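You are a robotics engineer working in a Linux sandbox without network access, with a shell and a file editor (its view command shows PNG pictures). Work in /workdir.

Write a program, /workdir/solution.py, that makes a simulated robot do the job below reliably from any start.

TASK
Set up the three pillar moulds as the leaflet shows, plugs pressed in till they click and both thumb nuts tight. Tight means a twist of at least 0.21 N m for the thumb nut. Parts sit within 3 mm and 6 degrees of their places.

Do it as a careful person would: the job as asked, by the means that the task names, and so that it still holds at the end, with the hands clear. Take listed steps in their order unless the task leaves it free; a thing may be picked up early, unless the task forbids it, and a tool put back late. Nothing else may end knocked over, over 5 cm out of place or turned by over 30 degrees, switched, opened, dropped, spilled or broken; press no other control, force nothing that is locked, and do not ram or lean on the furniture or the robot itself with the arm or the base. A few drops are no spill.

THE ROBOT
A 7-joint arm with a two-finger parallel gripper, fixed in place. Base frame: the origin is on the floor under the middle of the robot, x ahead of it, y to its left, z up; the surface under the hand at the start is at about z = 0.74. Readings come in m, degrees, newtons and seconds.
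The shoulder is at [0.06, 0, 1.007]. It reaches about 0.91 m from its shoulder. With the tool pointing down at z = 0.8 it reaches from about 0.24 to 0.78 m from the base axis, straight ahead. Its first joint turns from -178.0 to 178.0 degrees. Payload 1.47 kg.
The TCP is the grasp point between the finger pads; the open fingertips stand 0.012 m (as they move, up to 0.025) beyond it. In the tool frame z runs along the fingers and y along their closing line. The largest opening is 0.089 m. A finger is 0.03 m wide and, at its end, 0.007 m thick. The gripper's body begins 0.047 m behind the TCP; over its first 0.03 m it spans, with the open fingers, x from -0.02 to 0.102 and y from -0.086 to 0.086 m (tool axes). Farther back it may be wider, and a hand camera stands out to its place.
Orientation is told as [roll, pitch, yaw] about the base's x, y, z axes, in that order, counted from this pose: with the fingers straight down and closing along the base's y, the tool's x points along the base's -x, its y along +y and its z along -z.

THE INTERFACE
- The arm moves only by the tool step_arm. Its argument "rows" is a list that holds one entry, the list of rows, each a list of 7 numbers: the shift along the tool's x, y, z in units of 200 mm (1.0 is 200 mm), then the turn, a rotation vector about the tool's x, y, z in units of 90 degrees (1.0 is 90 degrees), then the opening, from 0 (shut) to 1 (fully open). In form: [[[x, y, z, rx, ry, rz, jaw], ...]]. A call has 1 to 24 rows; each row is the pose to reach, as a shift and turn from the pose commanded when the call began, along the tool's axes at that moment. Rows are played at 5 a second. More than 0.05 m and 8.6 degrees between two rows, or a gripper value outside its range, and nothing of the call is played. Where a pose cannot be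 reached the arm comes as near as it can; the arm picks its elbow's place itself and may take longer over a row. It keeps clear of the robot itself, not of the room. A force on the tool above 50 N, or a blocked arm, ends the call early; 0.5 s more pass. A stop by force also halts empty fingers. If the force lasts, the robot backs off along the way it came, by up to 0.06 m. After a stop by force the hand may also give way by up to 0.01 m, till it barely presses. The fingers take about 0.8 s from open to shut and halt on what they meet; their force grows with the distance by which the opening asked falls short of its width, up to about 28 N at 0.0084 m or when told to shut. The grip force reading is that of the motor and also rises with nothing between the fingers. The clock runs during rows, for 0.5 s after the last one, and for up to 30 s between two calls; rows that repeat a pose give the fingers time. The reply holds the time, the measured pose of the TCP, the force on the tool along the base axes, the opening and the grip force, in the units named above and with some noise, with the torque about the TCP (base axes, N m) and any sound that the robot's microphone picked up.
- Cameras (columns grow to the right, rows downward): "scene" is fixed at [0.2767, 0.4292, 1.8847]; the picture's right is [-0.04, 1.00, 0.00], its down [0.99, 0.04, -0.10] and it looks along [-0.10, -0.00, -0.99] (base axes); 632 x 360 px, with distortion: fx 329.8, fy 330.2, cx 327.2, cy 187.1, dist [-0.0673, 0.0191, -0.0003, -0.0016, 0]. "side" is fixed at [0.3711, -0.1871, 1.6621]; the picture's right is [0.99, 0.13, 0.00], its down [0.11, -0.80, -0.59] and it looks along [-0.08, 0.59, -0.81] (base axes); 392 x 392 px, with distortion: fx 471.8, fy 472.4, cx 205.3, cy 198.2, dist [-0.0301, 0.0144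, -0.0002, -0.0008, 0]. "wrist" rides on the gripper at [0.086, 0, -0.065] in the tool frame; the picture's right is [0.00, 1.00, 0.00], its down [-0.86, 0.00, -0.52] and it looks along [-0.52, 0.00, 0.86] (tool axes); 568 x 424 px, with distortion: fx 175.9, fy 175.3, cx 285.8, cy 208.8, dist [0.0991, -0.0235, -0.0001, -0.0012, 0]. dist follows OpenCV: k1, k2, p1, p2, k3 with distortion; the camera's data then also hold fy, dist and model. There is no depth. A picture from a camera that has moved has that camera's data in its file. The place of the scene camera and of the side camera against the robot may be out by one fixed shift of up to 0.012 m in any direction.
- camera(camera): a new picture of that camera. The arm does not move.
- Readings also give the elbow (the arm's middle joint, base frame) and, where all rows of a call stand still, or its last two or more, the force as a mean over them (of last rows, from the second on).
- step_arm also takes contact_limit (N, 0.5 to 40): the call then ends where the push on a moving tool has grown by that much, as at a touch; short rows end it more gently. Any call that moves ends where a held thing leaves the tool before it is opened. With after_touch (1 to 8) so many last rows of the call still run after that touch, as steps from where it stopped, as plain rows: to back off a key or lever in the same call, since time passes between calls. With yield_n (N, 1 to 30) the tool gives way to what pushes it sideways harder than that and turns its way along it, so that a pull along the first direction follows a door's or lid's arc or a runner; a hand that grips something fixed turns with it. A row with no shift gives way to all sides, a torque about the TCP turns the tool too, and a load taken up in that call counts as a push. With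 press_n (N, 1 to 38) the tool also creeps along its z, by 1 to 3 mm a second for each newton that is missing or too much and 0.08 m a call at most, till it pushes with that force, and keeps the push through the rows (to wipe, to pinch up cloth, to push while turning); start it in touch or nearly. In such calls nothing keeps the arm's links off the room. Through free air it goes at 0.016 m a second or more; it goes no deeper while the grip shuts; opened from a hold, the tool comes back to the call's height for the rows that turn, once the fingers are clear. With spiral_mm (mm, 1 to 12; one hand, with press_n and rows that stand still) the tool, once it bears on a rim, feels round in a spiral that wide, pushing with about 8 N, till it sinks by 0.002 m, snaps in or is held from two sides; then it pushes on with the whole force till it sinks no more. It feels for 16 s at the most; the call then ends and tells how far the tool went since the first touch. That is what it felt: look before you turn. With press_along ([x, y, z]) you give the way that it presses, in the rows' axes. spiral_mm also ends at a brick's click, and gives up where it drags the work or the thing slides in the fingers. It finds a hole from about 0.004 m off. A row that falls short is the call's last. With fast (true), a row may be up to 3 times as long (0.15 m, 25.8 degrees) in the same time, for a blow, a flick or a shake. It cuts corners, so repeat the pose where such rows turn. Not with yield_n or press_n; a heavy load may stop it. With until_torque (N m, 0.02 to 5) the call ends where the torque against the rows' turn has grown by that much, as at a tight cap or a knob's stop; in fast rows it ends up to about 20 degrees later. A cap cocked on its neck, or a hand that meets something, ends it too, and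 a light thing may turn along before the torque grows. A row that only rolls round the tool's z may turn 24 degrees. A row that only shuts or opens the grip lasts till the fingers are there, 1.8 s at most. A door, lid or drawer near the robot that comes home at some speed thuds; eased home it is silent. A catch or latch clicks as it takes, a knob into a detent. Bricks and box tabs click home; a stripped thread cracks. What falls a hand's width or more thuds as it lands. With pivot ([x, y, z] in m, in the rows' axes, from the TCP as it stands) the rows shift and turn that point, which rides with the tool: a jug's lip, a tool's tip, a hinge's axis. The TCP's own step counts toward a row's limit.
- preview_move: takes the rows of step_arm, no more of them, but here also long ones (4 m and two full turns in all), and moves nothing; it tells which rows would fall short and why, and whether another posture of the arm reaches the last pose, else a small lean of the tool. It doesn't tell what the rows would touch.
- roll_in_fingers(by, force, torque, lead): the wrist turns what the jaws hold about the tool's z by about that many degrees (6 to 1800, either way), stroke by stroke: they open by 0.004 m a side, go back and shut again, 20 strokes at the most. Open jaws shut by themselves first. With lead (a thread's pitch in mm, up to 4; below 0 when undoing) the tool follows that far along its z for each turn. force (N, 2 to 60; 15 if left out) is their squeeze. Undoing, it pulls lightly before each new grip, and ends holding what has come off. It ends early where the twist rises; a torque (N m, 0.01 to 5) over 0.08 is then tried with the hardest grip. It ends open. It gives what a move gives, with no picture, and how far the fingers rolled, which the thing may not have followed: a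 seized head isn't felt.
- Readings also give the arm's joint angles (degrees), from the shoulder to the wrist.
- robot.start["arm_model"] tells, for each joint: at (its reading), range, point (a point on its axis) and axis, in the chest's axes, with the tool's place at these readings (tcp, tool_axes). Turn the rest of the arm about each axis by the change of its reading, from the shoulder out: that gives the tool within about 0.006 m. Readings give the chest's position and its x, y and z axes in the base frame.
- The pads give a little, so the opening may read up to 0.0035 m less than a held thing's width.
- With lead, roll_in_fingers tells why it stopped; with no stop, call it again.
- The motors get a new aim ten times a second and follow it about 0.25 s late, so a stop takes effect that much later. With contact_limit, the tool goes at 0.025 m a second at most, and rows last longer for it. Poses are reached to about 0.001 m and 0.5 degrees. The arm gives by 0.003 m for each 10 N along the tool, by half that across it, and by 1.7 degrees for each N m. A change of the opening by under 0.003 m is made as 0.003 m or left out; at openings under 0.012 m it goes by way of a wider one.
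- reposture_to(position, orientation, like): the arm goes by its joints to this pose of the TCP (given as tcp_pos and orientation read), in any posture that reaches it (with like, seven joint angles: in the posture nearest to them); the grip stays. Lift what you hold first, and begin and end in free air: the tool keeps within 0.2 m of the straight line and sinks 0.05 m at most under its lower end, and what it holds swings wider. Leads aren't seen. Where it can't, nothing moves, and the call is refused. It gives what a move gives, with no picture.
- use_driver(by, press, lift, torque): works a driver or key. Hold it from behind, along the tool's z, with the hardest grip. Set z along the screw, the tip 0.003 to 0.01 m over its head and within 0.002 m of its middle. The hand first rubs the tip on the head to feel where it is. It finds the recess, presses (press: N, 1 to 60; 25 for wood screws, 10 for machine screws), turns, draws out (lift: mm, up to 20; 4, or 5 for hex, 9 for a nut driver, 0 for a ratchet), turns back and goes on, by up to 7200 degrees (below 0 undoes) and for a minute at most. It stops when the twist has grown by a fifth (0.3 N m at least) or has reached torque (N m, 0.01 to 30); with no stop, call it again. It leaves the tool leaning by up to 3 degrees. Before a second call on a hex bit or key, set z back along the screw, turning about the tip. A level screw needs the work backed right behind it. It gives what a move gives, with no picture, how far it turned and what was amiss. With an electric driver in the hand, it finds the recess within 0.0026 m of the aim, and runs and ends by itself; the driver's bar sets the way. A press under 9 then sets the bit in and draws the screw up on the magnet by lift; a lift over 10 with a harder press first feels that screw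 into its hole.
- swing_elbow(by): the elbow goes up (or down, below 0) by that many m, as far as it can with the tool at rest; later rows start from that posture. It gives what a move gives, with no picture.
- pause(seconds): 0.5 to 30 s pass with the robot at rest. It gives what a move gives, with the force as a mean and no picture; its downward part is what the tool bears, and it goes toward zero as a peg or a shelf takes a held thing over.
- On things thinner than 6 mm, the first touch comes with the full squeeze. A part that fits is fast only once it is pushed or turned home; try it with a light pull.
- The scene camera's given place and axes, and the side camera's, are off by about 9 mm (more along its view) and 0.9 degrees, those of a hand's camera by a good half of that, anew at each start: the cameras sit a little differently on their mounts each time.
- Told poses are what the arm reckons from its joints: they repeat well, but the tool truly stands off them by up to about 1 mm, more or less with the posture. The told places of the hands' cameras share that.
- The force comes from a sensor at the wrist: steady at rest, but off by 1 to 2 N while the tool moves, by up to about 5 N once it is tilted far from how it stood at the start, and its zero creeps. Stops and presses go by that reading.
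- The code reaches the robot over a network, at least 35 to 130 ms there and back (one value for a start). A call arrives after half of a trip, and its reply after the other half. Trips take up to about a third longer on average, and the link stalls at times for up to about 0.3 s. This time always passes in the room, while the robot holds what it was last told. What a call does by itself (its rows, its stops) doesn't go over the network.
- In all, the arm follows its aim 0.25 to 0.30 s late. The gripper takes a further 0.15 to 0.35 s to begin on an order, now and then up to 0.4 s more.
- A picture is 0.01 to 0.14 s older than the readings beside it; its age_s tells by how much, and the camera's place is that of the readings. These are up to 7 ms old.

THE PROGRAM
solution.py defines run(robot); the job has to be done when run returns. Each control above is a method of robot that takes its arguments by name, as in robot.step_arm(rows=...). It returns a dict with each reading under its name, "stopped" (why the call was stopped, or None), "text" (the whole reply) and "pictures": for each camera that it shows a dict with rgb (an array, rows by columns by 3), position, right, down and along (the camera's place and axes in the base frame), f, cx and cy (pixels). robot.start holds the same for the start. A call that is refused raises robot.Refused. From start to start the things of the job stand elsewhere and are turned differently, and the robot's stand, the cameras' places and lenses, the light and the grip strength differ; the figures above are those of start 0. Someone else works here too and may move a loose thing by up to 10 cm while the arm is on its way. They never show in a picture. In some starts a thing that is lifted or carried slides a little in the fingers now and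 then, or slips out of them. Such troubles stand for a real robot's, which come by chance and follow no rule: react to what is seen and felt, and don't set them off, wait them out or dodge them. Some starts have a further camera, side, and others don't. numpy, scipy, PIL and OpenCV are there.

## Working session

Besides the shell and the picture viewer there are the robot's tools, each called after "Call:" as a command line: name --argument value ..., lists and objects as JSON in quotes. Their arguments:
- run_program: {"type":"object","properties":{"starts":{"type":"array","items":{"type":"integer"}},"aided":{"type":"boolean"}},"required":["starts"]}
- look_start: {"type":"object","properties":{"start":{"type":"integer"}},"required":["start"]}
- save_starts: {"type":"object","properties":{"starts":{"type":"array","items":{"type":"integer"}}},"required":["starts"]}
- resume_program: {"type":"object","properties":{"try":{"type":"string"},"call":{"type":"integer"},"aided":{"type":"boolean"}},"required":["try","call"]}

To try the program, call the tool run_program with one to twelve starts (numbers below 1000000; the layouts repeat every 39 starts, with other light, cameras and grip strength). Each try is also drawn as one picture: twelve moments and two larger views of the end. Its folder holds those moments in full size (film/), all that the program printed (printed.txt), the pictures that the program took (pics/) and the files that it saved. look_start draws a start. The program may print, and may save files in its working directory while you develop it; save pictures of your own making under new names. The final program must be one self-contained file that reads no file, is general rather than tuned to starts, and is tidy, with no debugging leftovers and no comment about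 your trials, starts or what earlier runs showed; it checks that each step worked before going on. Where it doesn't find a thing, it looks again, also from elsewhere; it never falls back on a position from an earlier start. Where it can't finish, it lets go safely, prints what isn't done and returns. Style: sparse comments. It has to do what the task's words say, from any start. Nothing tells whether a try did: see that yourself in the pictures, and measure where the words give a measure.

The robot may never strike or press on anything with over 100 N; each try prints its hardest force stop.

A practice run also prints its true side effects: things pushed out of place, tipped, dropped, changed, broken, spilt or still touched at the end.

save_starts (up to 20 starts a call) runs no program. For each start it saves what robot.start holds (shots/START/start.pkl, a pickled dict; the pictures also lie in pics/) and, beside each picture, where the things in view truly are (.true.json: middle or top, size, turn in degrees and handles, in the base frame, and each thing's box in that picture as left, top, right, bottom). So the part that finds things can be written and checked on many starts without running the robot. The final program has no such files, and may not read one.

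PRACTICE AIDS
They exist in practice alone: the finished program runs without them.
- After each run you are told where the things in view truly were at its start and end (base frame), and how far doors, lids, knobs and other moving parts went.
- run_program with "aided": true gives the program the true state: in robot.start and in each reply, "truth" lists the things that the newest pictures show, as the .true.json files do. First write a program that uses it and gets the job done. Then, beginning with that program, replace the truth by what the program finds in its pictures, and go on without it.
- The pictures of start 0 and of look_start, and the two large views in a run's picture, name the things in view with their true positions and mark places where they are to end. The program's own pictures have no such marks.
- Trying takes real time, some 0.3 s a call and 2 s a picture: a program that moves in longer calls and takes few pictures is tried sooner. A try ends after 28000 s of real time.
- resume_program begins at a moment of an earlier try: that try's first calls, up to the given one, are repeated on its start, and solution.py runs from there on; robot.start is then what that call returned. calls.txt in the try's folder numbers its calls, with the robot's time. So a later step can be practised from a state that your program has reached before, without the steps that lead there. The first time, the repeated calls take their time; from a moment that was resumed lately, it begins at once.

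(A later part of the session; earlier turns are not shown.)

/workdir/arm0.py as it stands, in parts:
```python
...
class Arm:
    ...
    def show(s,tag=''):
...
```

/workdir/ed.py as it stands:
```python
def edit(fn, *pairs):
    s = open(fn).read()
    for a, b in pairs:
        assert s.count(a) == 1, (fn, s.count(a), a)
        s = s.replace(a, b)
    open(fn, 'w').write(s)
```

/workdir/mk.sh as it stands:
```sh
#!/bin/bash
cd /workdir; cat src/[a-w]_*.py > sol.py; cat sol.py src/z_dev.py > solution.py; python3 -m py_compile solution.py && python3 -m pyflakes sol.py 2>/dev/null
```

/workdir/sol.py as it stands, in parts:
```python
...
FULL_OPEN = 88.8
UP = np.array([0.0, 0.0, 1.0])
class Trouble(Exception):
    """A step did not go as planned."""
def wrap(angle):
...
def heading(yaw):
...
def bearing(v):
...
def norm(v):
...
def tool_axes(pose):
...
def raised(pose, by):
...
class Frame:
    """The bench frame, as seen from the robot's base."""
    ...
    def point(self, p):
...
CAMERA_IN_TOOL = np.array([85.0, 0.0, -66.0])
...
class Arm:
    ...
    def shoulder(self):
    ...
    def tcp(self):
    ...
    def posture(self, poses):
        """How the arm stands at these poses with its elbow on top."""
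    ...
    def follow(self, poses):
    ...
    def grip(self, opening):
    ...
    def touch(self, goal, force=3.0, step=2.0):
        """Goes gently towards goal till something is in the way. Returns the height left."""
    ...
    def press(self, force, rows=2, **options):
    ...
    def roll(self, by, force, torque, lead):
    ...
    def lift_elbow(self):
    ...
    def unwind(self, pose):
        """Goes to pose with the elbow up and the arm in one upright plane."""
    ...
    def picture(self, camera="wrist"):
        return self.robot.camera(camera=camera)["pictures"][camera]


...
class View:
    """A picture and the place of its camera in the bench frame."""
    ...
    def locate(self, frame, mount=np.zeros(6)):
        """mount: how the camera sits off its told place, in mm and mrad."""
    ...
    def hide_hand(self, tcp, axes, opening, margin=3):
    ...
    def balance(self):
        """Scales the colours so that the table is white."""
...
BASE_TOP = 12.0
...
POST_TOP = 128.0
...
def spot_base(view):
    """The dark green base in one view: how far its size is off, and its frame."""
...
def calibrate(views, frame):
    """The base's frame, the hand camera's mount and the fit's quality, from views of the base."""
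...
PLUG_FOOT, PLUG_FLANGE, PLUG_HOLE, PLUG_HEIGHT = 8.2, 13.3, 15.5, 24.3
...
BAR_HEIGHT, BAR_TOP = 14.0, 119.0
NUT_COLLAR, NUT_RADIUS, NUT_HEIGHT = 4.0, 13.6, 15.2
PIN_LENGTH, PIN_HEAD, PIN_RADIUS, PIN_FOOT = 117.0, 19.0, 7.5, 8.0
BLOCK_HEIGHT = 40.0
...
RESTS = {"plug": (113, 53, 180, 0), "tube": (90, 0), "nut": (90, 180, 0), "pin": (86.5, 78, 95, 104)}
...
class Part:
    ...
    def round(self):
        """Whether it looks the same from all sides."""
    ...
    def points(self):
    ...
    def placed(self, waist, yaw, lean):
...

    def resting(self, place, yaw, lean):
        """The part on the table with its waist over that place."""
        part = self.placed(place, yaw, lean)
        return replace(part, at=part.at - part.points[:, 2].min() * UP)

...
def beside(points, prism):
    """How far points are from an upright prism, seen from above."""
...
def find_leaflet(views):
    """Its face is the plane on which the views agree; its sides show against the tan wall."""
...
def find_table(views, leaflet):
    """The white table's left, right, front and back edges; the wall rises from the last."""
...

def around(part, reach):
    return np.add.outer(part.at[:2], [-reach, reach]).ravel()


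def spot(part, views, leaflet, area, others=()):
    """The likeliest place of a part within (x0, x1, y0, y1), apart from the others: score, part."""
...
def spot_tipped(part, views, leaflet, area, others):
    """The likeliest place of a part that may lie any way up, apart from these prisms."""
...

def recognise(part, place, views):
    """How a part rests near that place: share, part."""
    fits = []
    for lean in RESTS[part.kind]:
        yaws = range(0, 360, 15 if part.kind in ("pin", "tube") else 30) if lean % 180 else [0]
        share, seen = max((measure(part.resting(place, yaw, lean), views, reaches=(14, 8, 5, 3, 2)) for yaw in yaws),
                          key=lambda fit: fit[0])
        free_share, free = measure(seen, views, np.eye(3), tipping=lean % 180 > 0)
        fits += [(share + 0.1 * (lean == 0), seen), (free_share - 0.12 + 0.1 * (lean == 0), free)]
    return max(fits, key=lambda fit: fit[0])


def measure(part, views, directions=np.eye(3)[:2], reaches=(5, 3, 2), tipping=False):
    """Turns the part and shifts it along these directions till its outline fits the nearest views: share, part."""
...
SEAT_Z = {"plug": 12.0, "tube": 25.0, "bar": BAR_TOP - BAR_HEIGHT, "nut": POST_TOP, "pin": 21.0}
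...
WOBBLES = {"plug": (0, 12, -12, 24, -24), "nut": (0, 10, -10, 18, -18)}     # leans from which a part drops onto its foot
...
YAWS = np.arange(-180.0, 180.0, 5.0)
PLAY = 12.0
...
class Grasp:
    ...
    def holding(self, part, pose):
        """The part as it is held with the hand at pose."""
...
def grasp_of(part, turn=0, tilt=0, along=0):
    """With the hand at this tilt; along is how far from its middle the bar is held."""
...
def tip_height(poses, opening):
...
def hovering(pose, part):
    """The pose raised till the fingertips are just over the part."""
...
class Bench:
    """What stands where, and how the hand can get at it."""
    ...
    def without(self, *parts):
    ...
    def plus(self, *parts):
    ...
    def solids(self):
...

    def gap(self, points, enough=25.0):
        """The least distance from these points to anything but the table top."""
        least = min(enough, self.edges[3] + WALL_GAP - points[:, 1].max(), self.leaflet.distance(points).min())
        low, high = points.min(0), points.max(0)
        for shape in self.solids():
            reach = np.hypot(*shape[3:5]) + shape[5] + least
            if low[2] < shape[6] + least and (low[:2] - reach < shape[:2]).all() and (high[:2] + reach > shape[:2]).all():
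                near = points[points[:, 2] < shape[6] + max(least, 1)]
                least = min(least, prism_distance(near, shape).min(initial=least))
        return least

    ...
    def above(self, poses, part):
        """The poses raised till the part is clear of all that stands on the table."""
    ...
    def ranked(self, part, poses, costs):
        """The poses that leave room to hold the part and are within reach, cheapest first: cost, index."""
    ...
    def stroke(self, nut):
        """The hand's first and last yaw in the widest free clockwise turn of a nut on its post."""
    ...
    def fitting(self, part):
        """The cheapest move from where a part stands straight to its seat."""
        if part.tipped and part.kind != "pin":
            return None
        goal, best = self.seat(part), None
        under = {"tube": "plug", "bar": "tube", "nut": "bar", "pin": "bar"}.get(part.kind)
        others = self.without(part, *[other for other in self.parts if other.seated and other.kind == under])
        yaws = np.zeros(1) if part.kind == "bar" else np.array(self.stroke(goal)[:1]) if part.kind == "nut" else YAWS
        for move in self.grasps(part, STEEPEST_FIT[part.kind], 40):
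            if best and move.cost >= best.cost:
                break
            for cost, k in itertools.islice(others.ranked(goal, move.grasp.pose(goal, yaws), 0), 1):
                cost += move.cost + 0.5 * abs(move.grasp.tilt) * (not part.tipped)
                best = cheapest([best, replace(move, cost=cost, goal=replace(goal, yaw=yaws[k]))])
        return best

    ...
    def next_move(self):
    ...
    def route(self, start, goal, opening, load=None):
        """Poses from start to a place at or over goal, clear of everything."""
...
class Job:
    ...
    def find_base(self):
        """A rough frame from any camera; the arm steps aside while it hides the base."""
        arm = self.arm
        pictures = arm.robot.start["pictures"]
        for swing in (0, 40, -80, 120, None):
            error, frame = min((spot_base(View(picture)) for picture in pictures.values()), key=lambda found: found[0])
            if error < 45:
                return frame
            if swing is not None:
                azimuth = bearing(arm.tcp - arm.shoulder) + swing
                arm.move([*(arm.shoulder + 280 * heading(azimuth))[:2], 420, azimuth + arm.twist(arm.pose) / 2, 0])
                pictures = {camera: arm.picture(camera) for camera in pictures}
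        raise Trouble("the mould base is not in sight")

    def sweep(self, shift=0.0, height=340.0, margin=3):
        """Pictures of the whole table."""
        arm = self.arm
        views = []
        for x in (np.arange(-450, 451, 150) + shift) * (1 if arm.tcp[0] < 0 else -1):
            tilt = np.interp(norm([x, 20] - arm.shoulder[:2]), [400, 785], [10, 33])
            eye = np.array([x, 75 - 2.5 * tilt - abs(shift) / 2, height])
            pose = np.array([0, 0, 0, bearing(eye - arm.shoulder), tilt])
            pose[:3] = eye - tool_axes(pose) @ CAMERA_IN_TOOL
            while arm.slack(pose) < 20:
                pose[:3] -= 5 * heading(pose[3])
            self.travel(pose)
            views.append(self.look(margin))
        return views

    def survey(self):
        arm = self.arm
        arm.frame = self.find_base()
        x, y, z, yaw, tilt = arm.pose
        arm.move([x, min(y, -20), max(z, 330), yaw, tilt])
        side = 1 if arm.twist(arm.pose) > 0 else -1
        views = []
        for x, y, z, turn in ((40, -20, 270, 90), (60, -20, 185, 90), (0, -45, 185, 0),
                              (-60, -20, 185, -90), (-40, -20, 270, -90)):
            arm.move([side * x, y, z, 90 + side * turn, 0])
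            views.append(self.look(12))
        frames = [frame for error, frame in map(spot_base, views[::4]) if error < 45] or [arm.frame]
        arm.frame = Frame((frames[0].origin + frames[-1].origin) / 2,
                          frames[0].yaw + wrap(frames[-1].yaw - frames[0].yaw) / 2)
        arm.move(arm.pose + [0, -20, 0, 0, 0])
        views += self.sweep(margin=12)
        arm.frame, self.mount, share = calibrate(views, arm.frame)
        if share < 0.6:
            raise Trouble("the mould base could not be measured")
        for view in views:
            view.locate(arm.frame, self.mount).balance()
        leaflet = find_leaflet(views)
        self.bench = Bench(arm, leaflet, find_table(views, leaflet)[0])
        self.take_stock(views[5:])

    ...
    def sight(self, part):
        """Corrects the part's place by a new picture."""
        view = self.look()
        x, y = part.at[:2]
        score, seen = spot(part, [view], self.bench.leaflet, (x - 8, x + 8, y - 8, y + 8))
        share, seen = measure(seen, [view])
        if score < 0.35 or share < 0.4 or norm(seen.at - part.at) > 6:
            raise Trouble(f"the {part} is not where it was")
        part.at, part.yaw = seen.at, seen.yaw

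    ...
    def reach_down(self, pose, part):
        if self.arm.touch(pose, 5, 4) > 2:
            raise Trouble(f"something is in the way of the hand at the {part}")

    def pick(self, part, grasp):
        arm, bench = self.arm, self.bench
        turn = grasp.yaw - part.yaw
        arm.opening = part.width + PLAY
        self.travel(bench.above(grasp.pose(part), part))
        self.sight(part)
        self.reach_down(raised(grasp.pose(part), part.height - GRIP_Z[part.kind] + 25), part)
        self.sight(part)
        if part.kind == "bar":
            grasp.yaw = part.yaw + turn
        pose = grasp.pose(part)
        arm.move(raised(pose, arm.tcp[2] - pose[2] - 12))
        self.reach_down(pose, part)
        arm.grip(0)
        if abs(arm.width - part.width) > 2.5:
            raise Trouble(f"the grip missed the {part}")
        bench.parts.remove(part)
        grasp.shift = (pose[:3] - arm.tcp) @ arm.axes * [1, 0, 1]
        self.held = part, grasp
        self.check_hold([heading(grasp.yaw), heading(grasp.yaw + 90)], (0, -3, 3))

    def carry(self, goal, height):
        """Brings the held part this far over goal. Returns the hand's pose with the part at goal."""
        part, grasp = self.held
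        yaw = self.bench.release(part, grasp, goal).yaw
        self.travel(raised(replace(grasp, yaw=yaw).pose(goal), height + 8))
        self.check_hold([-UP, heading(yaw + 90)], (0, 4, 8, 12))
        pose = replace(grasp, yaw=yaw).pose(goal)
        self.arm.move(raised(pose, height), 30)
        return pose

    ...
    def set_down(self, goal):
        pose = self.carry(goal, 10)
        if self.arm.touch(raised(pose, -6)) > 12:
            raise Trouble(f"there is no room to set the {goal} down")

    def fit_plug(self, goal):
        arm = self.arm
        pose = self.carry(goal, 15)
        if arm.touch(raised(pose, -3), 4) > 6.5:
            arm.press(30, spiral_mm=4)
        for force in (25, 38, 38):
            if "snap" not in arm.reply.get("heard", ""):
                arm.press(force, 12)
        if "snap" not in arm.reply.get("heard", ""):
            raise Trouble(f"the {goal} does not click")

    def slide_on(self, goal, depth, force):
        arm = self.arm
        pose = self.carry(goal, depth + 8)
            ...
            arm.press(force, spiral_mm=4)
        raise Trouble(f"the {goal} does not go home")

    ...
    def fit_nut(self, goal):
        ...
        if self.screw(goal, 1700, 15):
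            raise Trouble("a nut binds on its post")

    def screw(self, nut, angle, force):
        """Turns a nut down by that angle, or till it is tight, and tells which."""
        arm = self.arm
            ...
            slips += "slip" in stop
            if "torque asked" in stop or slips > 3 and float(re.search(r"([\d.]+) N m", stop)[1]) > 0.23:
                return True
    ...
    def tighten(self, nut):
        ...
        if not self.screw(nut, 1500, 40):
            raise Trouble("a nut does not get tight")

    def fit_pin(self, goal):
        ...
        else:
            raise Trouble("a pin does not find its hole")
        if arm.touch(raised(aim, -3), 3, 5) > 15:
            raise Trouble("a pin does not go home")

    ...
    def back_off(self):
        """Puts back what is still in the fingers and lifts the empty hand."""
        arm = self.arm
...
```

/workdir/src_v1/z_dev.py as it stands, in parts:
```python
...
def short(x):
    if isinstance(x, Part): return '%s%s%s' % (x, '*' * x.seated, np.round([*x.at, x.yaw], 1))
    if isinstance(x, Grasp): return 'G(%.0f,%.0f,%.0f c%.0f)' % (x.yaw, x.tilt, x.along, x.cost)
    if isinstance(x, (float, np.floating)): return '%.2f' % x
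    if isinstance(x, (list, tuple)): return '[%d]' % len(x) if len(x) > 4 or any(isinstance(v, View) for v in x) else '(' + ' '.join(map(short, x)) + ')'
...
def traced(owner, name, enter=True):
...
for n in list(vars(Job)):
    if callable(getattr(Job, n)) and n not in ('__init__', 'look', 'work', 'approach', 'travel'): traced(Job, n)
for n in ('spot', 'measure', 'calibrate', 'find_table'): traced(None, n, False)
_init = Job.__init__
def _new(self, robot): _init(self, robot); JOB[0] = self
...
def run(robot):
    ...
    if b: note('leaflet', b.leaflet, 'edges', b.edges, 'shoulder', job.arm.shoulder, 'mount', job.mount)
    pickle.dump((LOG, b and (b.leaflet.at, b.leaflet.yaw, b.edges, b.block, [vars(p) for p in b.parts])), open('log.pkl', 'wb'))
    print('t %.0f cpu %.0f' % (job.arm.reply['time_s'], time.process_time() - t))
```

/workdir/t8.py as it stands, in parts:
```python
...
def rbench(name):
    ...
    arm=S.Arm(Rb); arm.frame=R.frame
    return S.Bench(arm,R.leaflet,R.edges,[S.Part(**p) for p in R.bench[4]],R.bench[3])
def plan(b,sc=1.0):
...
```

```bash
cd /workdir && cat > src/e_job.py <<'EOF'

# ---------------------------------------------------------------- the job

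KIT = ([("plug", size) for size in (0, 1, 2)] + [("tube", size) for size in (2, 1, 0)]
       + [("bar", 0)] + [("nut", 0)] * 2 + [("pin", 0)] * 3)
SURE = {"plug": 0.65, "tube": 0.55, "bar": 0.5, "nut": 0.6, "pin": 0.75}
THREAD_LEAD = 1.25
TIGHT = 0.3
ATTEMPTS = 10


class Job:
    def __init__(self, robot):
        self.arm = Arm(robot)
        self.mount = np.zeros(6)
        self.bench = None
        self.held = None            # the move under way, once its part is in the fingers
        self.tight = False

    # ------------------------------------------------------------ looking

    def look(self, margin=3):
        arm = self.arm
        view = View(arm.picture()).locate(arm.frame, self.mount)
        view.hide_hand(arm.tcp, arm.axes, arm.width, margin)
        view.balance()
        return view

    def find_base(self):
        """A rough frame from any camera; the arm steps aside while it hides the base."""
        arm = self.arm
        pictures = arm.robot.start["pictures"]
        for swing in (0, 40, -80, 120, None):
            error, frame = min((spot_base(View(picture)) for picture in pictures.values()), key=lambda found: found[0])
            if error < 45:
                return frame
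            if swing is not None:
                azimuth = bearing(arm.tcp - arm.shoulder) + swing
                arm.move([*(arm.shoulder + 280 * heading(azimuth))[:2], 420, azimuth + arm.posture(arm.pose).twist / 2, 0])
                pictures = {camera: arm.picture(camera) for camera in pictures}
        raise Trouble("the mould base is not in sight")

    def circle_base(self):
        """Pictures of the base from five sides. They correct the rough frame."""
        arm = self.arm
        x, y, z, yaw, tilt = arm.pose
        arm.move([x, min(y, -20), max(z, 330), yaw, tilt])
        side = 1 if arm.posture(arm.pose).twist > 0 else -1
        views = []
        for x, y, z, turn in ((40, -20, 270, 90), (60, -20, 185, 90), (0, -45, 185, 0),
                              (-60, -20, 185, -90), (-40, -20, 270, -90)):
            arm.move([side * x, y, z, 90 + side * turn, 0])
            views.append(self.look(12))
        frames = [frame for error, frame in map(spot_base, views[::4]) if error < 45] or [arm.frame]
        arm.frame = Frame((frames[0].origin + frames[-1].origin) / 2,
                          frames[0].yaw + wrap(frames[-1].yaw - frames[0].yaw) / 2)
        arm.move(arm.pose + [0, -20, 0, 0, 0])
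        return views

    def sweep(self, shift=0.0, height=340.0, margin=3):
        """Pictures of the whole table."""
        arm = self.arm
        views = []
        for x in (np.arange(-450, 451, 150) + shift) * (1 if arm.tcp[0] < 0 else -1):
            tilt = np.interp(norm([x, 20] - arm.shoulder[:2]), [400, 785], [10, 33])
            eye = np.array([x, 75 - 2.5 * tilt - abs(shift) / 2, height])
            pose = np.array([0, 0, 0, bearing(eye - arm.shoulder), tilt])
            pose[:3] = eye - tool_axes(pose) @ CAMERA_IN_TOOL
            while arm.posture(pose).slack < 20:
                pose[:3] -= 5 * heading(pose[3])
            self.travel(pose)
            views.append(self.look(margin))
        return views

    def survey(self):
        """Measures what is fixed. Returns the pictures of the table."""
        arm = self.arm
        arm.frame = self.find_base()
        for shift in (0, 50):
            views = self.circle_base() + self.sweep(shift, margin=12)
            frame, mount, share = calibrate(views, arm.frame)
            if share > 0.6:
                break
        else:
            raise Trouble("the mould base could not be measured")
        arm.frame, self.mount = frame, mount
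        for view in views:
            view.locate(frame, mount).balance()
        leaflet = find_leaflet(views)
        self.bench = Bench(arm, leaflet, find_table(views, leaflet))
        return views[5:]

    def look_round(self, top):
        """Close pictures, from three sides, of a thing that reaches up to this point."""
        marker = Part("nut", at=top - NUT_HEIGHT * UP)
        poses = np.array([raised(hovering(grasp_of(marker, 0, tilt).pose(marker, yaw), marker), lift)
                          for tilt in (-25, -10, 10, 30) for yaw in YAWS[::3] for lift in (0, 40, 100)])
        costs = 0.3 * (abs(poses[:, 4] + 15) + poses[:, 2])
        self.arm.opening = marker.width + PLAY
        views = []
        for _ in range(3):
            for _, k in itertools.islice(self.bench.ranked(marker, poses, costs), 1):
                costs = costs + 0.6 * np.maximum(0, 90 - abs(wrap(poses[:, 3] - poses[k, 3])))
                self.travel(poses[k])
                self.arm.touch(poses[k], 5, 4)
                views.append(self.look())
        return views

    def examine(self, part, place):
        """Looks closely how a part rests near that place, and notes it. Tells whether it is there."""
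        bench = self.bench
        views = self.look_round(np.array([*place[:2], bench.floor(place) + min(2 * part.radius, part.height + 10)]))
        if part.kind == "tube":
            place = spot_tipped(part, views, bench.leaflet, around(place, 30), [])
        share, seen = recognise(part, place, bench.floor(place), views)
        if share > 0.5:
            bench.parts.append(seen)
        return share > 0.5

    def search(self, part, views):
        """Examines the likeliest places for a part that may have fallen over."""
        bench = self.bench
        taken = [other.prism for other in bench.parts] if part.kind in WOBBLES else bench.solids()
        for _ in range(3):
            place = spot_tipped(part, views, bench.leaflet, bench.edges, taken)
            if self.examine(part, place):
                return
            taken.append((*place[:2], 0, 0, 0, 25, 0))

    def note(self, part, views, area):
        """Notes a part if it stands within that area."""
        bench = self.bench
        score, part = spot(part, views, bench.leaflet, area, [other for other in bench.parts if other.kind != "block"])
        if score > SURE[part.kind]:
            bench.parts.append(measure(part, views)[1])

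    def note_block(self):
        """The pin block is where the upright pins are."""
        bench = self.bench
        pins = np.array([pin.at for pin in bench.loose("pin") if not pin.tipped])
        blocks = [part for part in bench.parts if part.kind == "block"]
        if len(pins) == 3 or len(pins) and all(beside(pins, block.prism).max() > 0 for block in blocks):
            row = max((a - b for a in pins for b in pins), key=norm)
            block = Part("block", at=pins.mean(0) * [1, 1, 0], yaw=bearing(row), seated=True)
            bench.parts = bench.without(*blocks).plus(block).parts

    def missing(self):
        kit = collections.Counter(KIT)
        kit.subtract((part.kind, part.size) for part in (self.bench.parts if self.bench else []))
        return [Part(kind, size, PIN_FOOT * (kind == "pin") * UP) for kind, size in kit.elements()]

    def take_stock(self, views):
        """Finds all the parts that are not in place yet, looking again from elsewhere for any that don't show."""
        bench = self.bench
        known, untouched = bench.loose(), not bench.parts
        bench.parts = bench.without(*known).parts
        for part in known:
            if not part.tipped:
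                self.note(part, views, around(part.at, 8))
        for elsewhere in ((50, 300), (-50, 370), None):
            known = list(bench.parts)
            for part in self.missing():
                self.note(part, views, bench.edges)
            self.note_block()
            for part in bench.without(*known).loose():
                if part.kind in WOBBLES and not untouched:          # these look the same upside down
                    bench.parts.remove(part)
                    self.examine(part, part.at)
            for part in self.missing():
                if part.kind in RESTS and (not untouched or not elsewhere):
                    self.search(part, views)
            if not self.missing() or not elsewhere:
                return
            views = self.sweep(*elsewhere)

    def sight(self, part):
        """Corrects the part's place by a new picture."""
        view = self.look()
        score, seen = (0.6, part) if part.tipped else spot(part, [view], self.bench.leaflet, around(part.at, 8))
        share, seen = measure(seen, [view])
        if score + share < 0.95 or norm(seen.waist - part.waist) > 6:
            raise Trouble(f"the {part} is not where it was")
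        part.at, part.yaw = seen.at, seen.yaw

    def in_hand(self):
        return self.held.grasp.holding(self.held.part, self.arm.pose)

    def check_hold(self, directions, guesses):
        """Sees how far the held part sits off its place in the fingers along the first of the directions."""
        part, grasp = self.held.part, self.held.grasp
        if part.kind != "pin" and not part.tipped:
            views, expected = [self.look(1)], self.in_hand()
            share, seen = max((measure(replace(expected, at=expected.at + guess * directions[0]), views, directions, (3, 2))
                               for guess in guesses), key=lambda fit: fit[0])
            if share > 0.5:
                grasp.offset = grasp.offset + (seen.waist - expected.waist) @ self.arm.axes * [1, 0, 1]

    def confirm(self, goal):
        """Checks that a part stands where it was put, and notes it."""
        bench = self.bench
        bench.parts.append(goal)
        share, seen = measure(goal, [self.look()], [UP, heading(self.arm.pose[3] + 90)], (4, 3, 2))
        if share < 0.4 or norm(seen.at - goal.at) > 6:
            views = self.look_round(np.array([*goal.at[:2], goal.top]))
            share, seen = measure(goal, views, np.eye(3), (10, 5, 3, 2))
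            if share < 0.4:
                bench.parts.remove(goal)
                raise Trouble(f"the {goal} is not where it was put")
            if norm(seen.at - goal.at) > 6:
                goal.at, goal.seated = seen.at, False

    # ------------------------------------------------------------ moving things

    def travel(self, goal):
        arm = self.arm
        if not self.bench:
            return arm.move(goal)
        load = (self.in_hand().points - arm.tcp) @ arm.axes if self.held else None
        arm.follow(self.bench.route(arm.pose, goal, arm.opening or arm.width, load))
        arm.lift_elbow()

    def straighten(self):
        arm = self.arm
        azimuth = bearing(-arm.shoulder)
        pose = np.array([*(arm.shoulder + 300 * heading(azimuth))[:2], 400, azimuth, 0])
        self.travel(pose)
        arm.unwind(pose)

    def reach_down(self, pose, part):
        if self.arm.touch(pose, 5, 4) > 2:
            raise Trouble(f"something is in the way of the hand at the {part}")

    def pick(self, move):
        arm, bench, part, grasp = self.arm, self.bench, move.part, move.grasp
        part.yaw = move.yaw
        arm.opening = part.width + PLAY
        bench.failed.append(grasp.pose(part))
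        self.travel(bench.above(grasp.pose(part), part))
        self.sight(part)
        self.reach_down(hovering(grasp.pose(part), part), part)
        self.sight(part)
        pose = grasp.pose(part)
        arm.move(raised(pose, arm.tcp[2] - pose[2] - 12))
        self.reach_down(pose, part)
        arm.grip(0)
        if abs(arm.width - part.width) > 2.5:
            raise Trouble(f"the grip missed the {part}")
        bench.failed.pop()
        bench.parts.remove(part)
        grasp.offset = grasp.offset + (pose[:3] - arm.tcp) @ arm.axes * [1, 0, 1]
        self.held = move
        self.check_hold([heading(pose[3]), heading(pose[3] + 90)], (0, -3, 3))

    def carry(self, goal, height):
        """Brings the held part this far over goal. Returns the hand's pose with the part at goal."""
        def there():
            pose = self.held.grasp.pose(goal)
            return raised(pose, max(0, -tip_height(pose, self.held.part.width)))

        self.travel(raised(there(), height + 8))
        self.check_hold([-UP, heading(there()[3] + 90)], (0, 4, 8, 12))
        self.arm.move(raised(there(), height), 30)
        return there()

    def let_go(self, goal):
        arm = self.arm
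        arm.grip(self.held.part.width + PLAY)
        self.held = None
        arm.move(hovering(arm.pose, goal), 20)

    def set_down(self, goal):
        pose = self.carry(goal, 10)
        if self.arm.touch(raised(pose, -6)) > 14:
            raise Trouble(f"there is no room to set the {goal} down")

    def fit_plug(self, goal):
        arm = self.arm
        pose = self.carry(goal, 15)
        if arm.touch(raised(pose, -3), 4) > 6.5:
            arm.press(30, spiral_mm=4)
        for force in (25, 38, 38):
            if "snap" not in arm.reply.get("heard", ""):
                arm.press(force, 12)
        if "snap" not in arm.reply.get("heard", ""):
            raise Trouble(f"the {goal} does not click")

    def slide_on(self, goal, depth, force):
        arm = self.arm
        pose = self.carry(goal, depth + 8)
        for _ in range(3):
            if arm.touch(np.r_[arm.tcp[:2], pose[2] - 4, pose[3:]]) < 7:
                return
            arm.press(force, spiral_mm=4)
        raise Trouble(f"the {goal} does not go home")

    def fit_tube(self, goal):
        self.slide_on(goal, PLUG_HEIGHT - PLUG_FLANGE, 12)

    def fit_bar(self, goal):
        self.slide_on(goal, POST_TOP - SEAT_Z["bar"], 10)

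    def fit_nut(self, goal):
        arm = self.arm
        arm.touch(raised(self.carry(goal, 8), -6))
        arm.press(8, spiral_mm=3)
        goal.at[2] -= 2
        if self.screw(goal, 1700, 15):
            raise Trouble("a nut binds on its post")

    def screw(self, nut, angle, force):
        """Turns a nut down by that angle, or till it is tight, and tells which."""
        arm = self.arm
        first, last = self.bench.stroke(nut)
        slips = 0
        while angle > 10:
            if arm.opening:
                arm.move(grasp_of(nut).pose(nut, first))
            turned = arm.roll(min(angle, first - last), force, TIGHT, THREAD_LEAD)
            nut.at[2] = max(nut.at[2] - THREAD_LEAD * turned / 360, BAR_TOP)
            angle -= turned
            stop = arm.reply["stopped"] or ""
            slips += "slip" in stop
            if "torque asked" in stop or slips > 3 and float(re.search(r"([\d.]+) N m", stop)[1]) > 0.23:
                return True
            if stop and "slip" not in stop or slips > 6:
                raise Trouble(stop)
        return False

    def tighten(self, nut):
        pose = grasp_of(nut).pose(nut, self.bench.stroke(nut)[0])
        self.arm.opening = nut.width + PLAY
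        self.travel(raised(pose, 25))
        self.reach_down(pose, nut)
        if not self.screw(nut, 3000, 40):
            raise Trouble("a nut does not get tight")

    def fit_pin(self, goal):
        """Pecks round till the tip goes into its hole in the bar, or in the block."""
        arm = self.arm
        depth = (BAR_TOP if goal.seated else BLOCK_HEIGHT) - goal.at[2]
        pose = self.carry(goal, depth + 14)
        ahead, aside = heading(pose[3]), heading(pose[3] + 90)
        offsets = [1.2 * (i + j % 2 / 2) * ahead + j * aside for i in range(-7, 8) for j in range(-3, 4)]
        for offset in sorted(offsets, key=lambda offset: np.hypot(offset @ ahead, 2.2 * offset @ aside))[:70]:
            aim = pose + [*offset, 0, 0]
            arm.move(np.r_[aim[:2], arm.tcp[2], aim[3:]])
            if arm.touch(raised(aim, depth - 8), 1.5, 1) < 2:
                break
            arm.move(raised(arm.pose, 3))
        else:
            raise Trouble("a pin does not find its hole")
        if arm.touch(raised(aim, -3), 3, 5) > 20:
            raise Trouble("a pin does not go home")

    def put(self, goal):
        into_place = goal.seated or goal.kind == "pin" and not goal.tipped
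        (getattr(self, "fit_" + goal.kind) if into_place else self.set_down)(goal)
        self.let_go(goal)

    def transfer(self, move):
        goal = move.goal
        self.pick(move)
        self.put(goal)
        if goal.seated or not (goal.tipped or move.part.tipped):
            self.confirm(goal)
        elif not self.examine(goal, goal.waist):
            raise Trouble(f"the {goal} is not where it was put")

    def step(self):
        bench = self.bench
        if self.arm.wound:
            self.straighten()
        if self.tight or any(part.kind != "pin" for part in bench.loose()):
            return self.transfer(bench.next_move())
        nuts = [part for part in bench.parts if part.kind == "nut"]
        for nut in (nuts[1], nuts[0], nuts[1]):
            self.tighten(nut)
        self.tight = True

    def back_off(self):
        """Puts back what is still in the fingers and lifts the empty hand."""
        arm, move = self.arm, self.held
        with contextlib.suppress(Trouble, arm.robot.Refused):
            if move and abs(arm.width - move.part.width) < 3:
                arm.move(raised(arm.pose, 25), 10)
                self.put(move.part)
        if self.held and abs(arm.width - move.part.width) < 3:
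            arm.touch(raised(arm.pose, -max(self.in_hand().points[:, 2].min(), 0)))
        if not arm.opening:
            arm.grip(min(arm.width + PLAY, FULL_OPEN))
        dropped, self.held = self.held, None
        with contextlib.suppress(Trouble):
            near = dropped and norm((arm.tcp - move.grasp.pose(move.goal)[:3])[:2]) < 10
            arm.move(raised(arm.pose, max(0, 190 - arm.tcp[2])))
            if near and move.goal.seated and move.part.kind != "plug":
                self.confirm(move.goal)

    def work(self):
        views = self.survey()
        for _ in range(ATTEMPTS):
            try:
                if not views:
                    self.straighten()
                self.take_stock(views or self.sweep())
                while self.bench.loose() and not self.missing():
                    self.step()
                return self.straighten()
            except (Trouble, self.arm.robot.Refused) as trouble:
                print(f"Setback: {trouble}.")
                self.back_off()
                views = None

    def undone(self):
        loose = self.bench.loose() if self.bench else []
        return ([f"{part} not found" for part in self.missing()] + [f"{part} not fitted" for part in loose]
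                + ["nuts not tight"] * (not self.tight))


def run(robot):
    job = Job(robot)
    try:
        job.work()
    except (Trouble, robot.Refused) as trouble:
        print(f"Stopped: {trouble}.")
    print(f"Not done: {', '.join(job.undone())}." if job.undone() else "Done.")
EOF
cat > /tmp/e5.py <<'EOF'
import sys, re; sys.path.insert(0, '/workdir')
from ed import edit
edit('src/c_things.py',
 ('''def around(part, reach):
    return np.add.outer(part.at[:2], [-reach, reach]).ravel()''', '''def around(place, reach):
    return np.add.outer(place[:2], [-reach, reach]).ravel()'''),
 ('''    def resting(self, place, yaw, lean):
        """The part on the table with its waist over that place."""
        part = self.placed(place, yaw, lean)
        return replace(part, at=part.at - part.points[:, 2].min() * UP)''', '''    def resting(self, place, yaw, lean, floor=0.0):
        """The part on a level floor, with its waist over that place."""
        part = self.placed(place, yaw, lean)
        return replace(part, at=part.at + (floor - part.points[:, 2].min()) * UP)'''),
 ("def recognise(part, place, views):", "def recognise(part, place, floor, views):"),
 ("measure(part.resting(place, yaw, lean), views", "measure(part.resting(place, yaw, lean, floor), views"))
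edit('src/d_plan.py',
 ('''        if part.tipped and part.kind != "pin":
            return None
''', '''        if part.tipped and (part.kind != "pin" or abs(part.lean) != RESTS["pin"][0]):
            return None
'''),
 ("    def gap(self, points, enough=25.0):\n", '''    def floor(self, place):
        return BASE_TOP * (beside(place, self.solids()[0]) < 0)

    def gap(self, points, enough=25.0):
'''))
edit('src/z_dev.py',
 ("np.round([*x.at, x.yaw], 1))", "np.round([*x.at, x.yaw] + [x.lean] * bool(x.lean), 1))"),
 ("    if isinstance(x, Grasp): return 'G(%.0f,%.0f,%.0f c%.0f)' % (x.yaw, x.tilt, x.along, x.cost)\n",
  "    if isinstance(x, Move): return 'M(%s y%.0f turn%.0f slant%.0f c%.0f -> %s)' % (short(x.part), x.yaw, x.grasp.turn, x.grasp.tilt, x.cost, short(x.goal))\n"),
 ("'approach', 'travel')", "'travel', 'in_hand', 'missing', 'step', 'undone', 'note', 'note_block', 'put')"),
 ("for n in ('spot', 'measure', 'calibrate', 'find_table'): traced(None, n, False)\n", '''_measure = measure
for n in ('spot', 'measure', 'calibrate', 'find_table', 'spot_tipped'): traced(None, n, False)
_recognise = recognise
def recognise(*a):
    loud = measure; globals()['measure'] = _measure
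    try: r = _recognise(*a)
    finally: globals()['measure'] = loud
    note('= recognise', short(r)); return r
'''),
 ("b.edges, b.block, [vars", "b.edges, None, [vars"))
EOF
python3 /tmp/e5.py; sed -i 's/,R.bench\[3\])/)/' t8.py; ./mk.sh; python3 - <<'EOF'
import ast,builtins,sys
src=open('/workdir/sol.py').read(); t=ast.parse(src)
names={n.id for n in ast.walk(t) if isinstance(n,ast.Name) and isinstance(n.ctx,ast.Load)}
defs={n.id for n in ast.walk(t) if isinstance(n,ast.Name) and not isinstance(n.ctx,ast.Load)}|{n.name for n in ast.walk(t) if isinstance(n,(ast.FunctionDef,ast.ClassDef,ast.ExceptHandler))}|{n.arg for n in ast.walk(t) if isinstance(n,ast.arg)}|{(a.asname or a.name).split('.')[0] for n in ast.walk(t) if isinstance(n,(ast.Import,ast.ImportFrom)) for a in n.names}
attrs={n.attr for n in ast.walk(t) if isinstance(n,ast.Attribute)}
print('undefined',names-defs-set(dir(builtins))); print('unused',defs-names-attrs)
EOF
```

```text
undefined set()
unused {'__init__', 'fit_tube', '_', '__str__', 'run', 'fit_pin', 'fit_bar', 'fit_nut', 'fit_plug'}
```

Call:
run_program --starts '[17,4]' --aided true

```text
start 17: the program ran to its end; ended at 1041 s after 363 calls; force stops 0; side effects: none; picture: runs/021_start17/film.png
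truly, at the start (base frame, m): slim mould tube middle [0.641, 0.008, 0.78], turned 164.0 degrees; wick pin middle [0.626, -0.347, 0.806], turned 95.0 degrees; medium mould tube middle [0.649, 0.28, 0.78], turned -49.0 degrees; wick pin middle [0.629, -0.386, 0.806], turned 95.0 degrees; wide mould tube middle [0.603, 0.196, 0.78], turned 21.0 degrees; wick pin middle [0.633, -0.426, 0.806], turned 95.0 degrees; wick bar middle [0.525, -0.48, 0.747], turned -99.0 degrees; mould plug middle [0.531, 0.067, 0.752], turned -134.0 degrees; mould plug middle [0.518, 0.212, 0.752], turned -105.0 degrees; mould plug middle [0.714, 0.139, 0.752], turned 78.0 degrees; thumb nut middle [0.726, -0.424, 0.747], turned 107.0 degrees; thumb nut middle [0.705, -0.555, 0.747], turned -149.0 degrees
truly, at the end (base frame, m): slim mould tube middle [0.585, -0.084, 0.805], turned 49.0 degrees; wick pin middle [0.585, -0.084, 0.819], turned 89.0 degrees; medium mould tube middle [0.585, -0.145, 0.805], turned -91.0 degrees; wick pin middle [0.586, -0.145, 0.819], turned 122.0 degrees; wide mould tube middle [0.585, -0.212, 0.805], turned -49.0 degrees; wick pin middle [0.585, -0.211, 0.819], turned 0.0 degrees; wick bar middle [0.586, -0.15, 0.852], turned -90.0 degrees; mould plug middle [0.585, -0.084, 0.765], turned -64.0 degrees; mould plug middle [0.585, -0.145, 0.765], turned -147.0 degrees; mould plug middle [0.585, -0.212, 0.765], turned -52.0 degrees; thumb nut middle [0.585, -0.262, 0.866], turned -26.0 degrees; thumb nut middle [0.585, -0.038, 0.867], turned 156.0 degrees
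Done.
t 1040 cpu 56

start 4: the program ran to its end; ended at 1052 s after 445 calls; force stops 0; side effects: none; picture: runs/021_start4/film.png
truly, at the start (base frame, m): slim mould tube middle [0.243, 0.644, 0.78], turned 155.0 degrees; wick pin middle [0.586, 0.243, 0.806], turned 134.0 degrees; medium mould tube middle [0.296, 0.373, 0.78], turned 150.0 degrees; wick pin middle [0.613, 0.214, 0.806], turned 134.0 degrees; wide mould tube middle [0.141, 0.601, 0.78], turned -174.0 degrees; wick pin middle [0.641, 0.185, 0.806], turned 134.0 degrees; wick bar middle [0.603, 0.145, 0.747], turned 138.0 degrees; mould plug middle [0.293, 0.68, 0.752], turned -132.0 degrees; mould plug middle [0.118, 0.693, 0.752], turned 61.0 degrees; mould plug middle [0.197, 0.51, 0.752], turned 26.0 degrees; thumb nut middle [0.714, 0.273, 0.747], turned -60.0 degrees; thumb nut middle [0.641, 0.284, 0.747], turned -105.0 degrees; mould leaflet middle [0.489, 0.484, 0.89], turned -43.0 degrees
truly, at the end (base frame, m): slim mould tube middle [0.332, 0.425, 0.805], turned -178.0 degrees; wick pin middle [0.585, 0.242, 0.806], turned 134.0 degrees; medium mould tube middle [0.374, 0.382, 0.805], turned 139.0 degrees; wick pin middle [0.533, 0.147, 0.745], turned -129.0 degrees; wide mould tube middle [0.423, 0.335, 0.805], turned 101.0 degrees; wick pin middle [0.64, 0.184, 0.806], turned 134.0 degrees; wick bar middle [0.378, 0.379, 0.852], turned -45.0 degrees; mould plug middle [0.332, 0.425, 0.765], turned 164.0 degrees; mould plug middle [0.375, 0.382, 0.765], turned -26.0 degrees; mould plug middle [0.422, 0.334, 0.765], turned -72.0 degrees; thumb nut middle [0.299, 0.457, 0.868], turned -60.0 degrees; thumb nut middle [0.624, 0.359, 0.75], turned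 -156.0 degrees; mould leaflet middle [0.489, 0.484, 0.89], turned -43.0 degrees
truly, parts that move: brown carton back top flap turns from 90 (shut) to 0 (open) degrees: 0 at the start, 0 to 0 on the way, 0 at the end; brown carton right wall turns from 90 (shut) to 0 (open) degrees: 2 at the start, 2 to 2 on the way, 2 at the end; brown carton right top flap turns from 90 (shut) to 0 (open) degrees: -0 at the start, -0 to -0 on the way, -0 at the end
Setback: stopped in row 7: the held thing left the tool; the commanded pose is now the measured one.
Not done: nut not found, pin not fitted, pin not fitted, pin not fitted, nuts not tight.
t 1052 cpu 96
```

```bash
cd /workdir && grep -n "^> transfer\|TROUBLE\|^> \|recognise" runs/021_start4/trace.txt | cut -c1-200 | head -70; n=$(grep -n TROUBLE runs/021_start4/trace.txt | head -1 | cut -d: -f1); sed -n "$((n-32)),$((n+14))p" runs/021_start4/trace.txt | cut -c1-230
```

```text
1:> survey
33:> take_stock [7]
58:> transfer M(blue plug[-220.8  -34.4    0.     0. ] y120 turn0 slant0 c4 -> blue plug*[62.  0. 12. 20.])
99:> transfer M(red plug[-407.    38.1    0.     0. ] y130 turn0 slant5 c48 -> red plug[-425.8    0.1    0.   135. ])
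139:> transfer M(red plug[-425.8    0.1    0.   135. ] y135 turn0 slant0 c7 -> red plug*[-5.  0. 12. 40.])
180:> transfer M(yellow plug[-273.4  152.9    0.     0. ] y-120 turn0 slant-10 c64 -> yellow plug[-225.8    0.1    0.   150. ])
220:> transfer M(yellow plug[-225.8    0.1    0.   150. ] y125 turn0 slant0 c19 -> yellow plug*[-66.   0.  12. 150.])
260:> transfer M(medium tube[-53.4 -62.4   0.    0. ] y105 turn0 slant0 c0 -> medium tube*[-5.  0. 25. 95.])
300:> transfer M(wide tube[-325.3  -10.3    0.     0. ] y125 turn0 slant0 c1 -> wide tube*[62.  0. 25. 40.])
341:> transfer M(slim tube[-283.8   91.4    0.     0. ] y125 turn0 slant0 c3 -> slim tube*[-66.   0.  25. 150.])
381:> transfer M(bar[ 323.2   -7.     0.  -177.3] y-177 turn180 slant0 c55 -> bar[ 299.2  -59.9    0.  -180. ])
421:> transfer M(bar[ 299.2  -59.9    0.  -180. ] y-180 turn180 slant0 c1 -> bar*[  0.   0. 105.   0.])
464:> transfer M(nut[311.7 162.7   0.    0. ] y-55 turn0 slant-15 c54 -> nut[424.2 -39.9   0.   45. ])
504:> transfer M(nut[424.2 -39.9   0.   45. ] y50 turn0 slant0 c1 -> nut*[-112.     0.   128.   197.4])
566:> transfer M(pin[282.9  47.9   8.    0. ] y-10 turn0 slant-30 c17 -> pin[ 216.9  -59.9    1.5 -180.    86.5])
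606:    = recognise (0.58 pin[212.9 -54.9   1.5 180.3  86.5])
607:> transfer M(nut[252.7 118.5   0.    0. ] y-165 turn0 slant10 c56 -> nut[424.2   0.1   0.   45. ])
632:      TROUBLE stopped in row 7: the held thing left the tool; the commanded pose is now the measured one
633:> back_off
636:> straighten
641:> sweep
657:> take_stock [7]
681:      = recognise (0.22 nut[ 466.4 -106.5    0.     0. ])
697:      = recognise (0.21 nut[-97.2 -14.4  12.    0. ])
711:      = recognise (0.16 nut[ 365.1 -107.3    0.     0. ])
726:      = recognise (0.58 pin[213.1 -55.3   1.5 180.3  86.5])
763:      = recognise (0.21 nut[ 458.7 -107.1    0.     0. ])
777:      = recognise (0.16 nut[328.  -14.8   0.    0. ])
794:      = recognise (0.18 nut[-479.  -104.4    0.     0. ])
830:      = recognise (0.22 nut[ 459.7 -107.4    0.     0. ])
844:      = recognise (0.16 nut[326.6 -14.1   0.    0. ])
858:      = recognise (0.20 nut[ 335.2 -110.4    0.     0. ])
859:> straighten
      !#259 t585 step {'contact_limit': 5} p[325.9 -60.9  66.8 -30.   -9.8] w39.6 F[-0.5 -0.9  1.2] q[16 -8 18 70]  
      #260 cam TRUE wick pin [272.8 -53.6   5. ] rel [-38.3  20.3  69.3] tilt 86 yaw -84
      .#261 t591 step  p[323.5 -59.7 176.6 110.8  -9.7] w39.6 F[-0.3 -0.8  1. ] q[ 10   6 -10 -46]  
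      .#262 t593 step  p[323.3 -59.7 176.4 150.2 -10.4] w39.6 F[-0.5 -0.7  1.3] q[  7  10 -15 -81]  
      !#263 t598 step {'contact_limit': 5} p[322.5 -58.6  67.3 150.  -10.1] w39.6 F[-0.5 -0.6  1.5] q[  8   8 -20 -75]  
      #264 cam TRUE wick pin [272.8 -53.6   5. ] rel [ 55.7 -20.7  53.3] tilt 86 yaw -84
    = recognise (0.58 pin[212.9 -54.9   1.5 180.3  86.5])
> transfer M(nut[252.7 118.5   0.    0. ] y-165 turn0 slant10 c56 -> nut[424.2   0.1   0.   45. ])
  > pick M(nut[252.7 118.5   0.    0. ] y-165 turn0 slant10 c56 -> nut[424.2   0.1   0.   45. ])
    .#265 t610 step  p[254.5 119.5 186.9 194.8  10. ] w39.6 F[-0.5 -0.7  1.4] q[  12   20   -6 -122]  
    > sight nut[ 252.7  118.5    0.  -165. ]
      #266 cam TRUE wick pin [242.4  50.3  66. ] rel [  7.9 -63.8 124.2] tilt 1 yaw 179
      = spot (0.91 nut[ 252.7  118.5    0.  -165. ])
      = measure (0.89 nut[ 254.1  119.1    0.  -165. ])
    > reach_down [ 255.4  119.5   67.4 -165.    10. ] nut[ 254.1  119.1    0.  -165. ]
      !#267 t615 step {'contact_limit': 5} p[254.8 119.   67.  195.1  10.3] w39.6 F[-0.3 -0.7  1.3] q[  11   19   -7 -123]  
    > sight nut[ 254.1  119.1    0.  -165. ]
      #268 cam TRUE thumb nut [252.3 119.6   7. ] rel [-8.5  1.3 59.4] tilt 0 yaw -60
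      = spot (0.95 nut[ 254.1  119.1    0.  -165. ])
      = measure (0.94 nut[ 253.4  119.1    0.  -165. ])
    .#269 t616 step  p[255.1 120.   55.4 195.1  10.3] w39.6 F[ 0.  -0.7  1.3] q[  11   19   -8 -123]  
    > reach_down [ 254.7  119.4   31.2 -165.    10. ] nut[ 253.4  119.1    0.  -165. ]
      !#270 t618 step {'contact_limit': 5} p[254.7 119.1  31.3 195.1   9.7] w39.6 F[-0.1 -1.   1.5] q[  12   19   -8 -123]  
    .#271 t620 step  p[254.6 118.9  31.1 195.1   9.8] w26.7 F[-0.3 -0.9  1.2] q[  12   19   -8 -123]  
    > check_hold ([-1.  -0.3  0. ] [ 0.3 -1.   0. ]) (0 -3 3)
      #272 cam TRUE thumb nut [253.  118.9   8. ] rel [-2.5  0.4 23. ] tilt 0 yaw -60
      = measure (1.00 nut[253.6 118.2  -0.  195.2  -0.2])
      = measure (1.00 nut[253.6 118.1  -0.  195.3  -0.2])
      = measure (1.00 nut[253.6 118.1  -0.  195.2  -0.2])
  > set_down nut[424.2   0.1   0.   45. ]
    > carry nut[424.2   0.1   0.   45. ] 10
      !#273 t624 step  p[254.7  87.9 166.6 195.1   9.5] w0.0 F[ 0.3 -1.1  1.6] q[   8   22   -6 -123] 7: the held thing left the tool {'heard': 'thud'}
      TROUBLE stopped in row 7: the held thing left the tool; the commanded pose is now the measured one
> back_off
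  .#274 t626 step  p[254.5  87.8 166.7 195.1   9.6] w12.0 F[-0.1 -0.9  1.6] q[   8   22   -6 -123]  
  .#275 t627 step  p[255.   87.6 189.4 195.1   9.6] w12.0 F[-0.1 -0.9  1.4] q[   8   22   -5 -123]  
> straighten
  .#276 t630 step  p[  15.5 -192.5  399.4   94.8    0. ] w12.0 F[ 0.  -0.8  1.3] q[  6  27  16 -19]  
  !#277 t632 swin {'by': 0.2} p[  16.  -193.   399.3   94.8    0. ] w12.0 F[-0.3 -1.   1.4] T0.00 q[32 12  6 -8]  {'out of reach, approached': 'row 1'}
  !#278 t633 repo  p[  16.7 -193.3  399.7   94.8    0. ] w12.0 F[-0.3 -0.9  1.7] T-0.02 q[47  2  1 -1]  
  !#279 t634 repo  p[  16.7 -193.4  400.1   94.8    0. ] w12.0 F[-0.3 -0.8  1.6] T-0.02 q[47  2  1 -1]  
> sweep
  .#280 t637 step  p[418.6 -24.9 242.3  51.   25. ] w12.0 F[-0.4 -0.4  1.5] q[ 28 -22   6  -4]  
  !#281 t638 swin {'by': 0.2} p[418.4 -24.9 242.5  51.   25. ] w12.0 F[-0.6 -0.7  1.4] T0.03 q[ 28 -22   6  -4]  {'out of reach, approached': 'row 1'}
  #282 cam TRUE wick pin [322.3  48.2  66. ] rel [ -78.1 -119.8  158.9] tilt 1 yaw 179
  .#283 t640 step  p[274.  -27.2 248.   63.6  20.3] w12.0 F[-0.4 -0.8  1.4] q[ 34 -16  -3   2]  
  #284 cam TRUE wick pin [242.4  50.3  66. ] rel [-11.1 -63.9 189.5] tilt 1 yaw 179
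```

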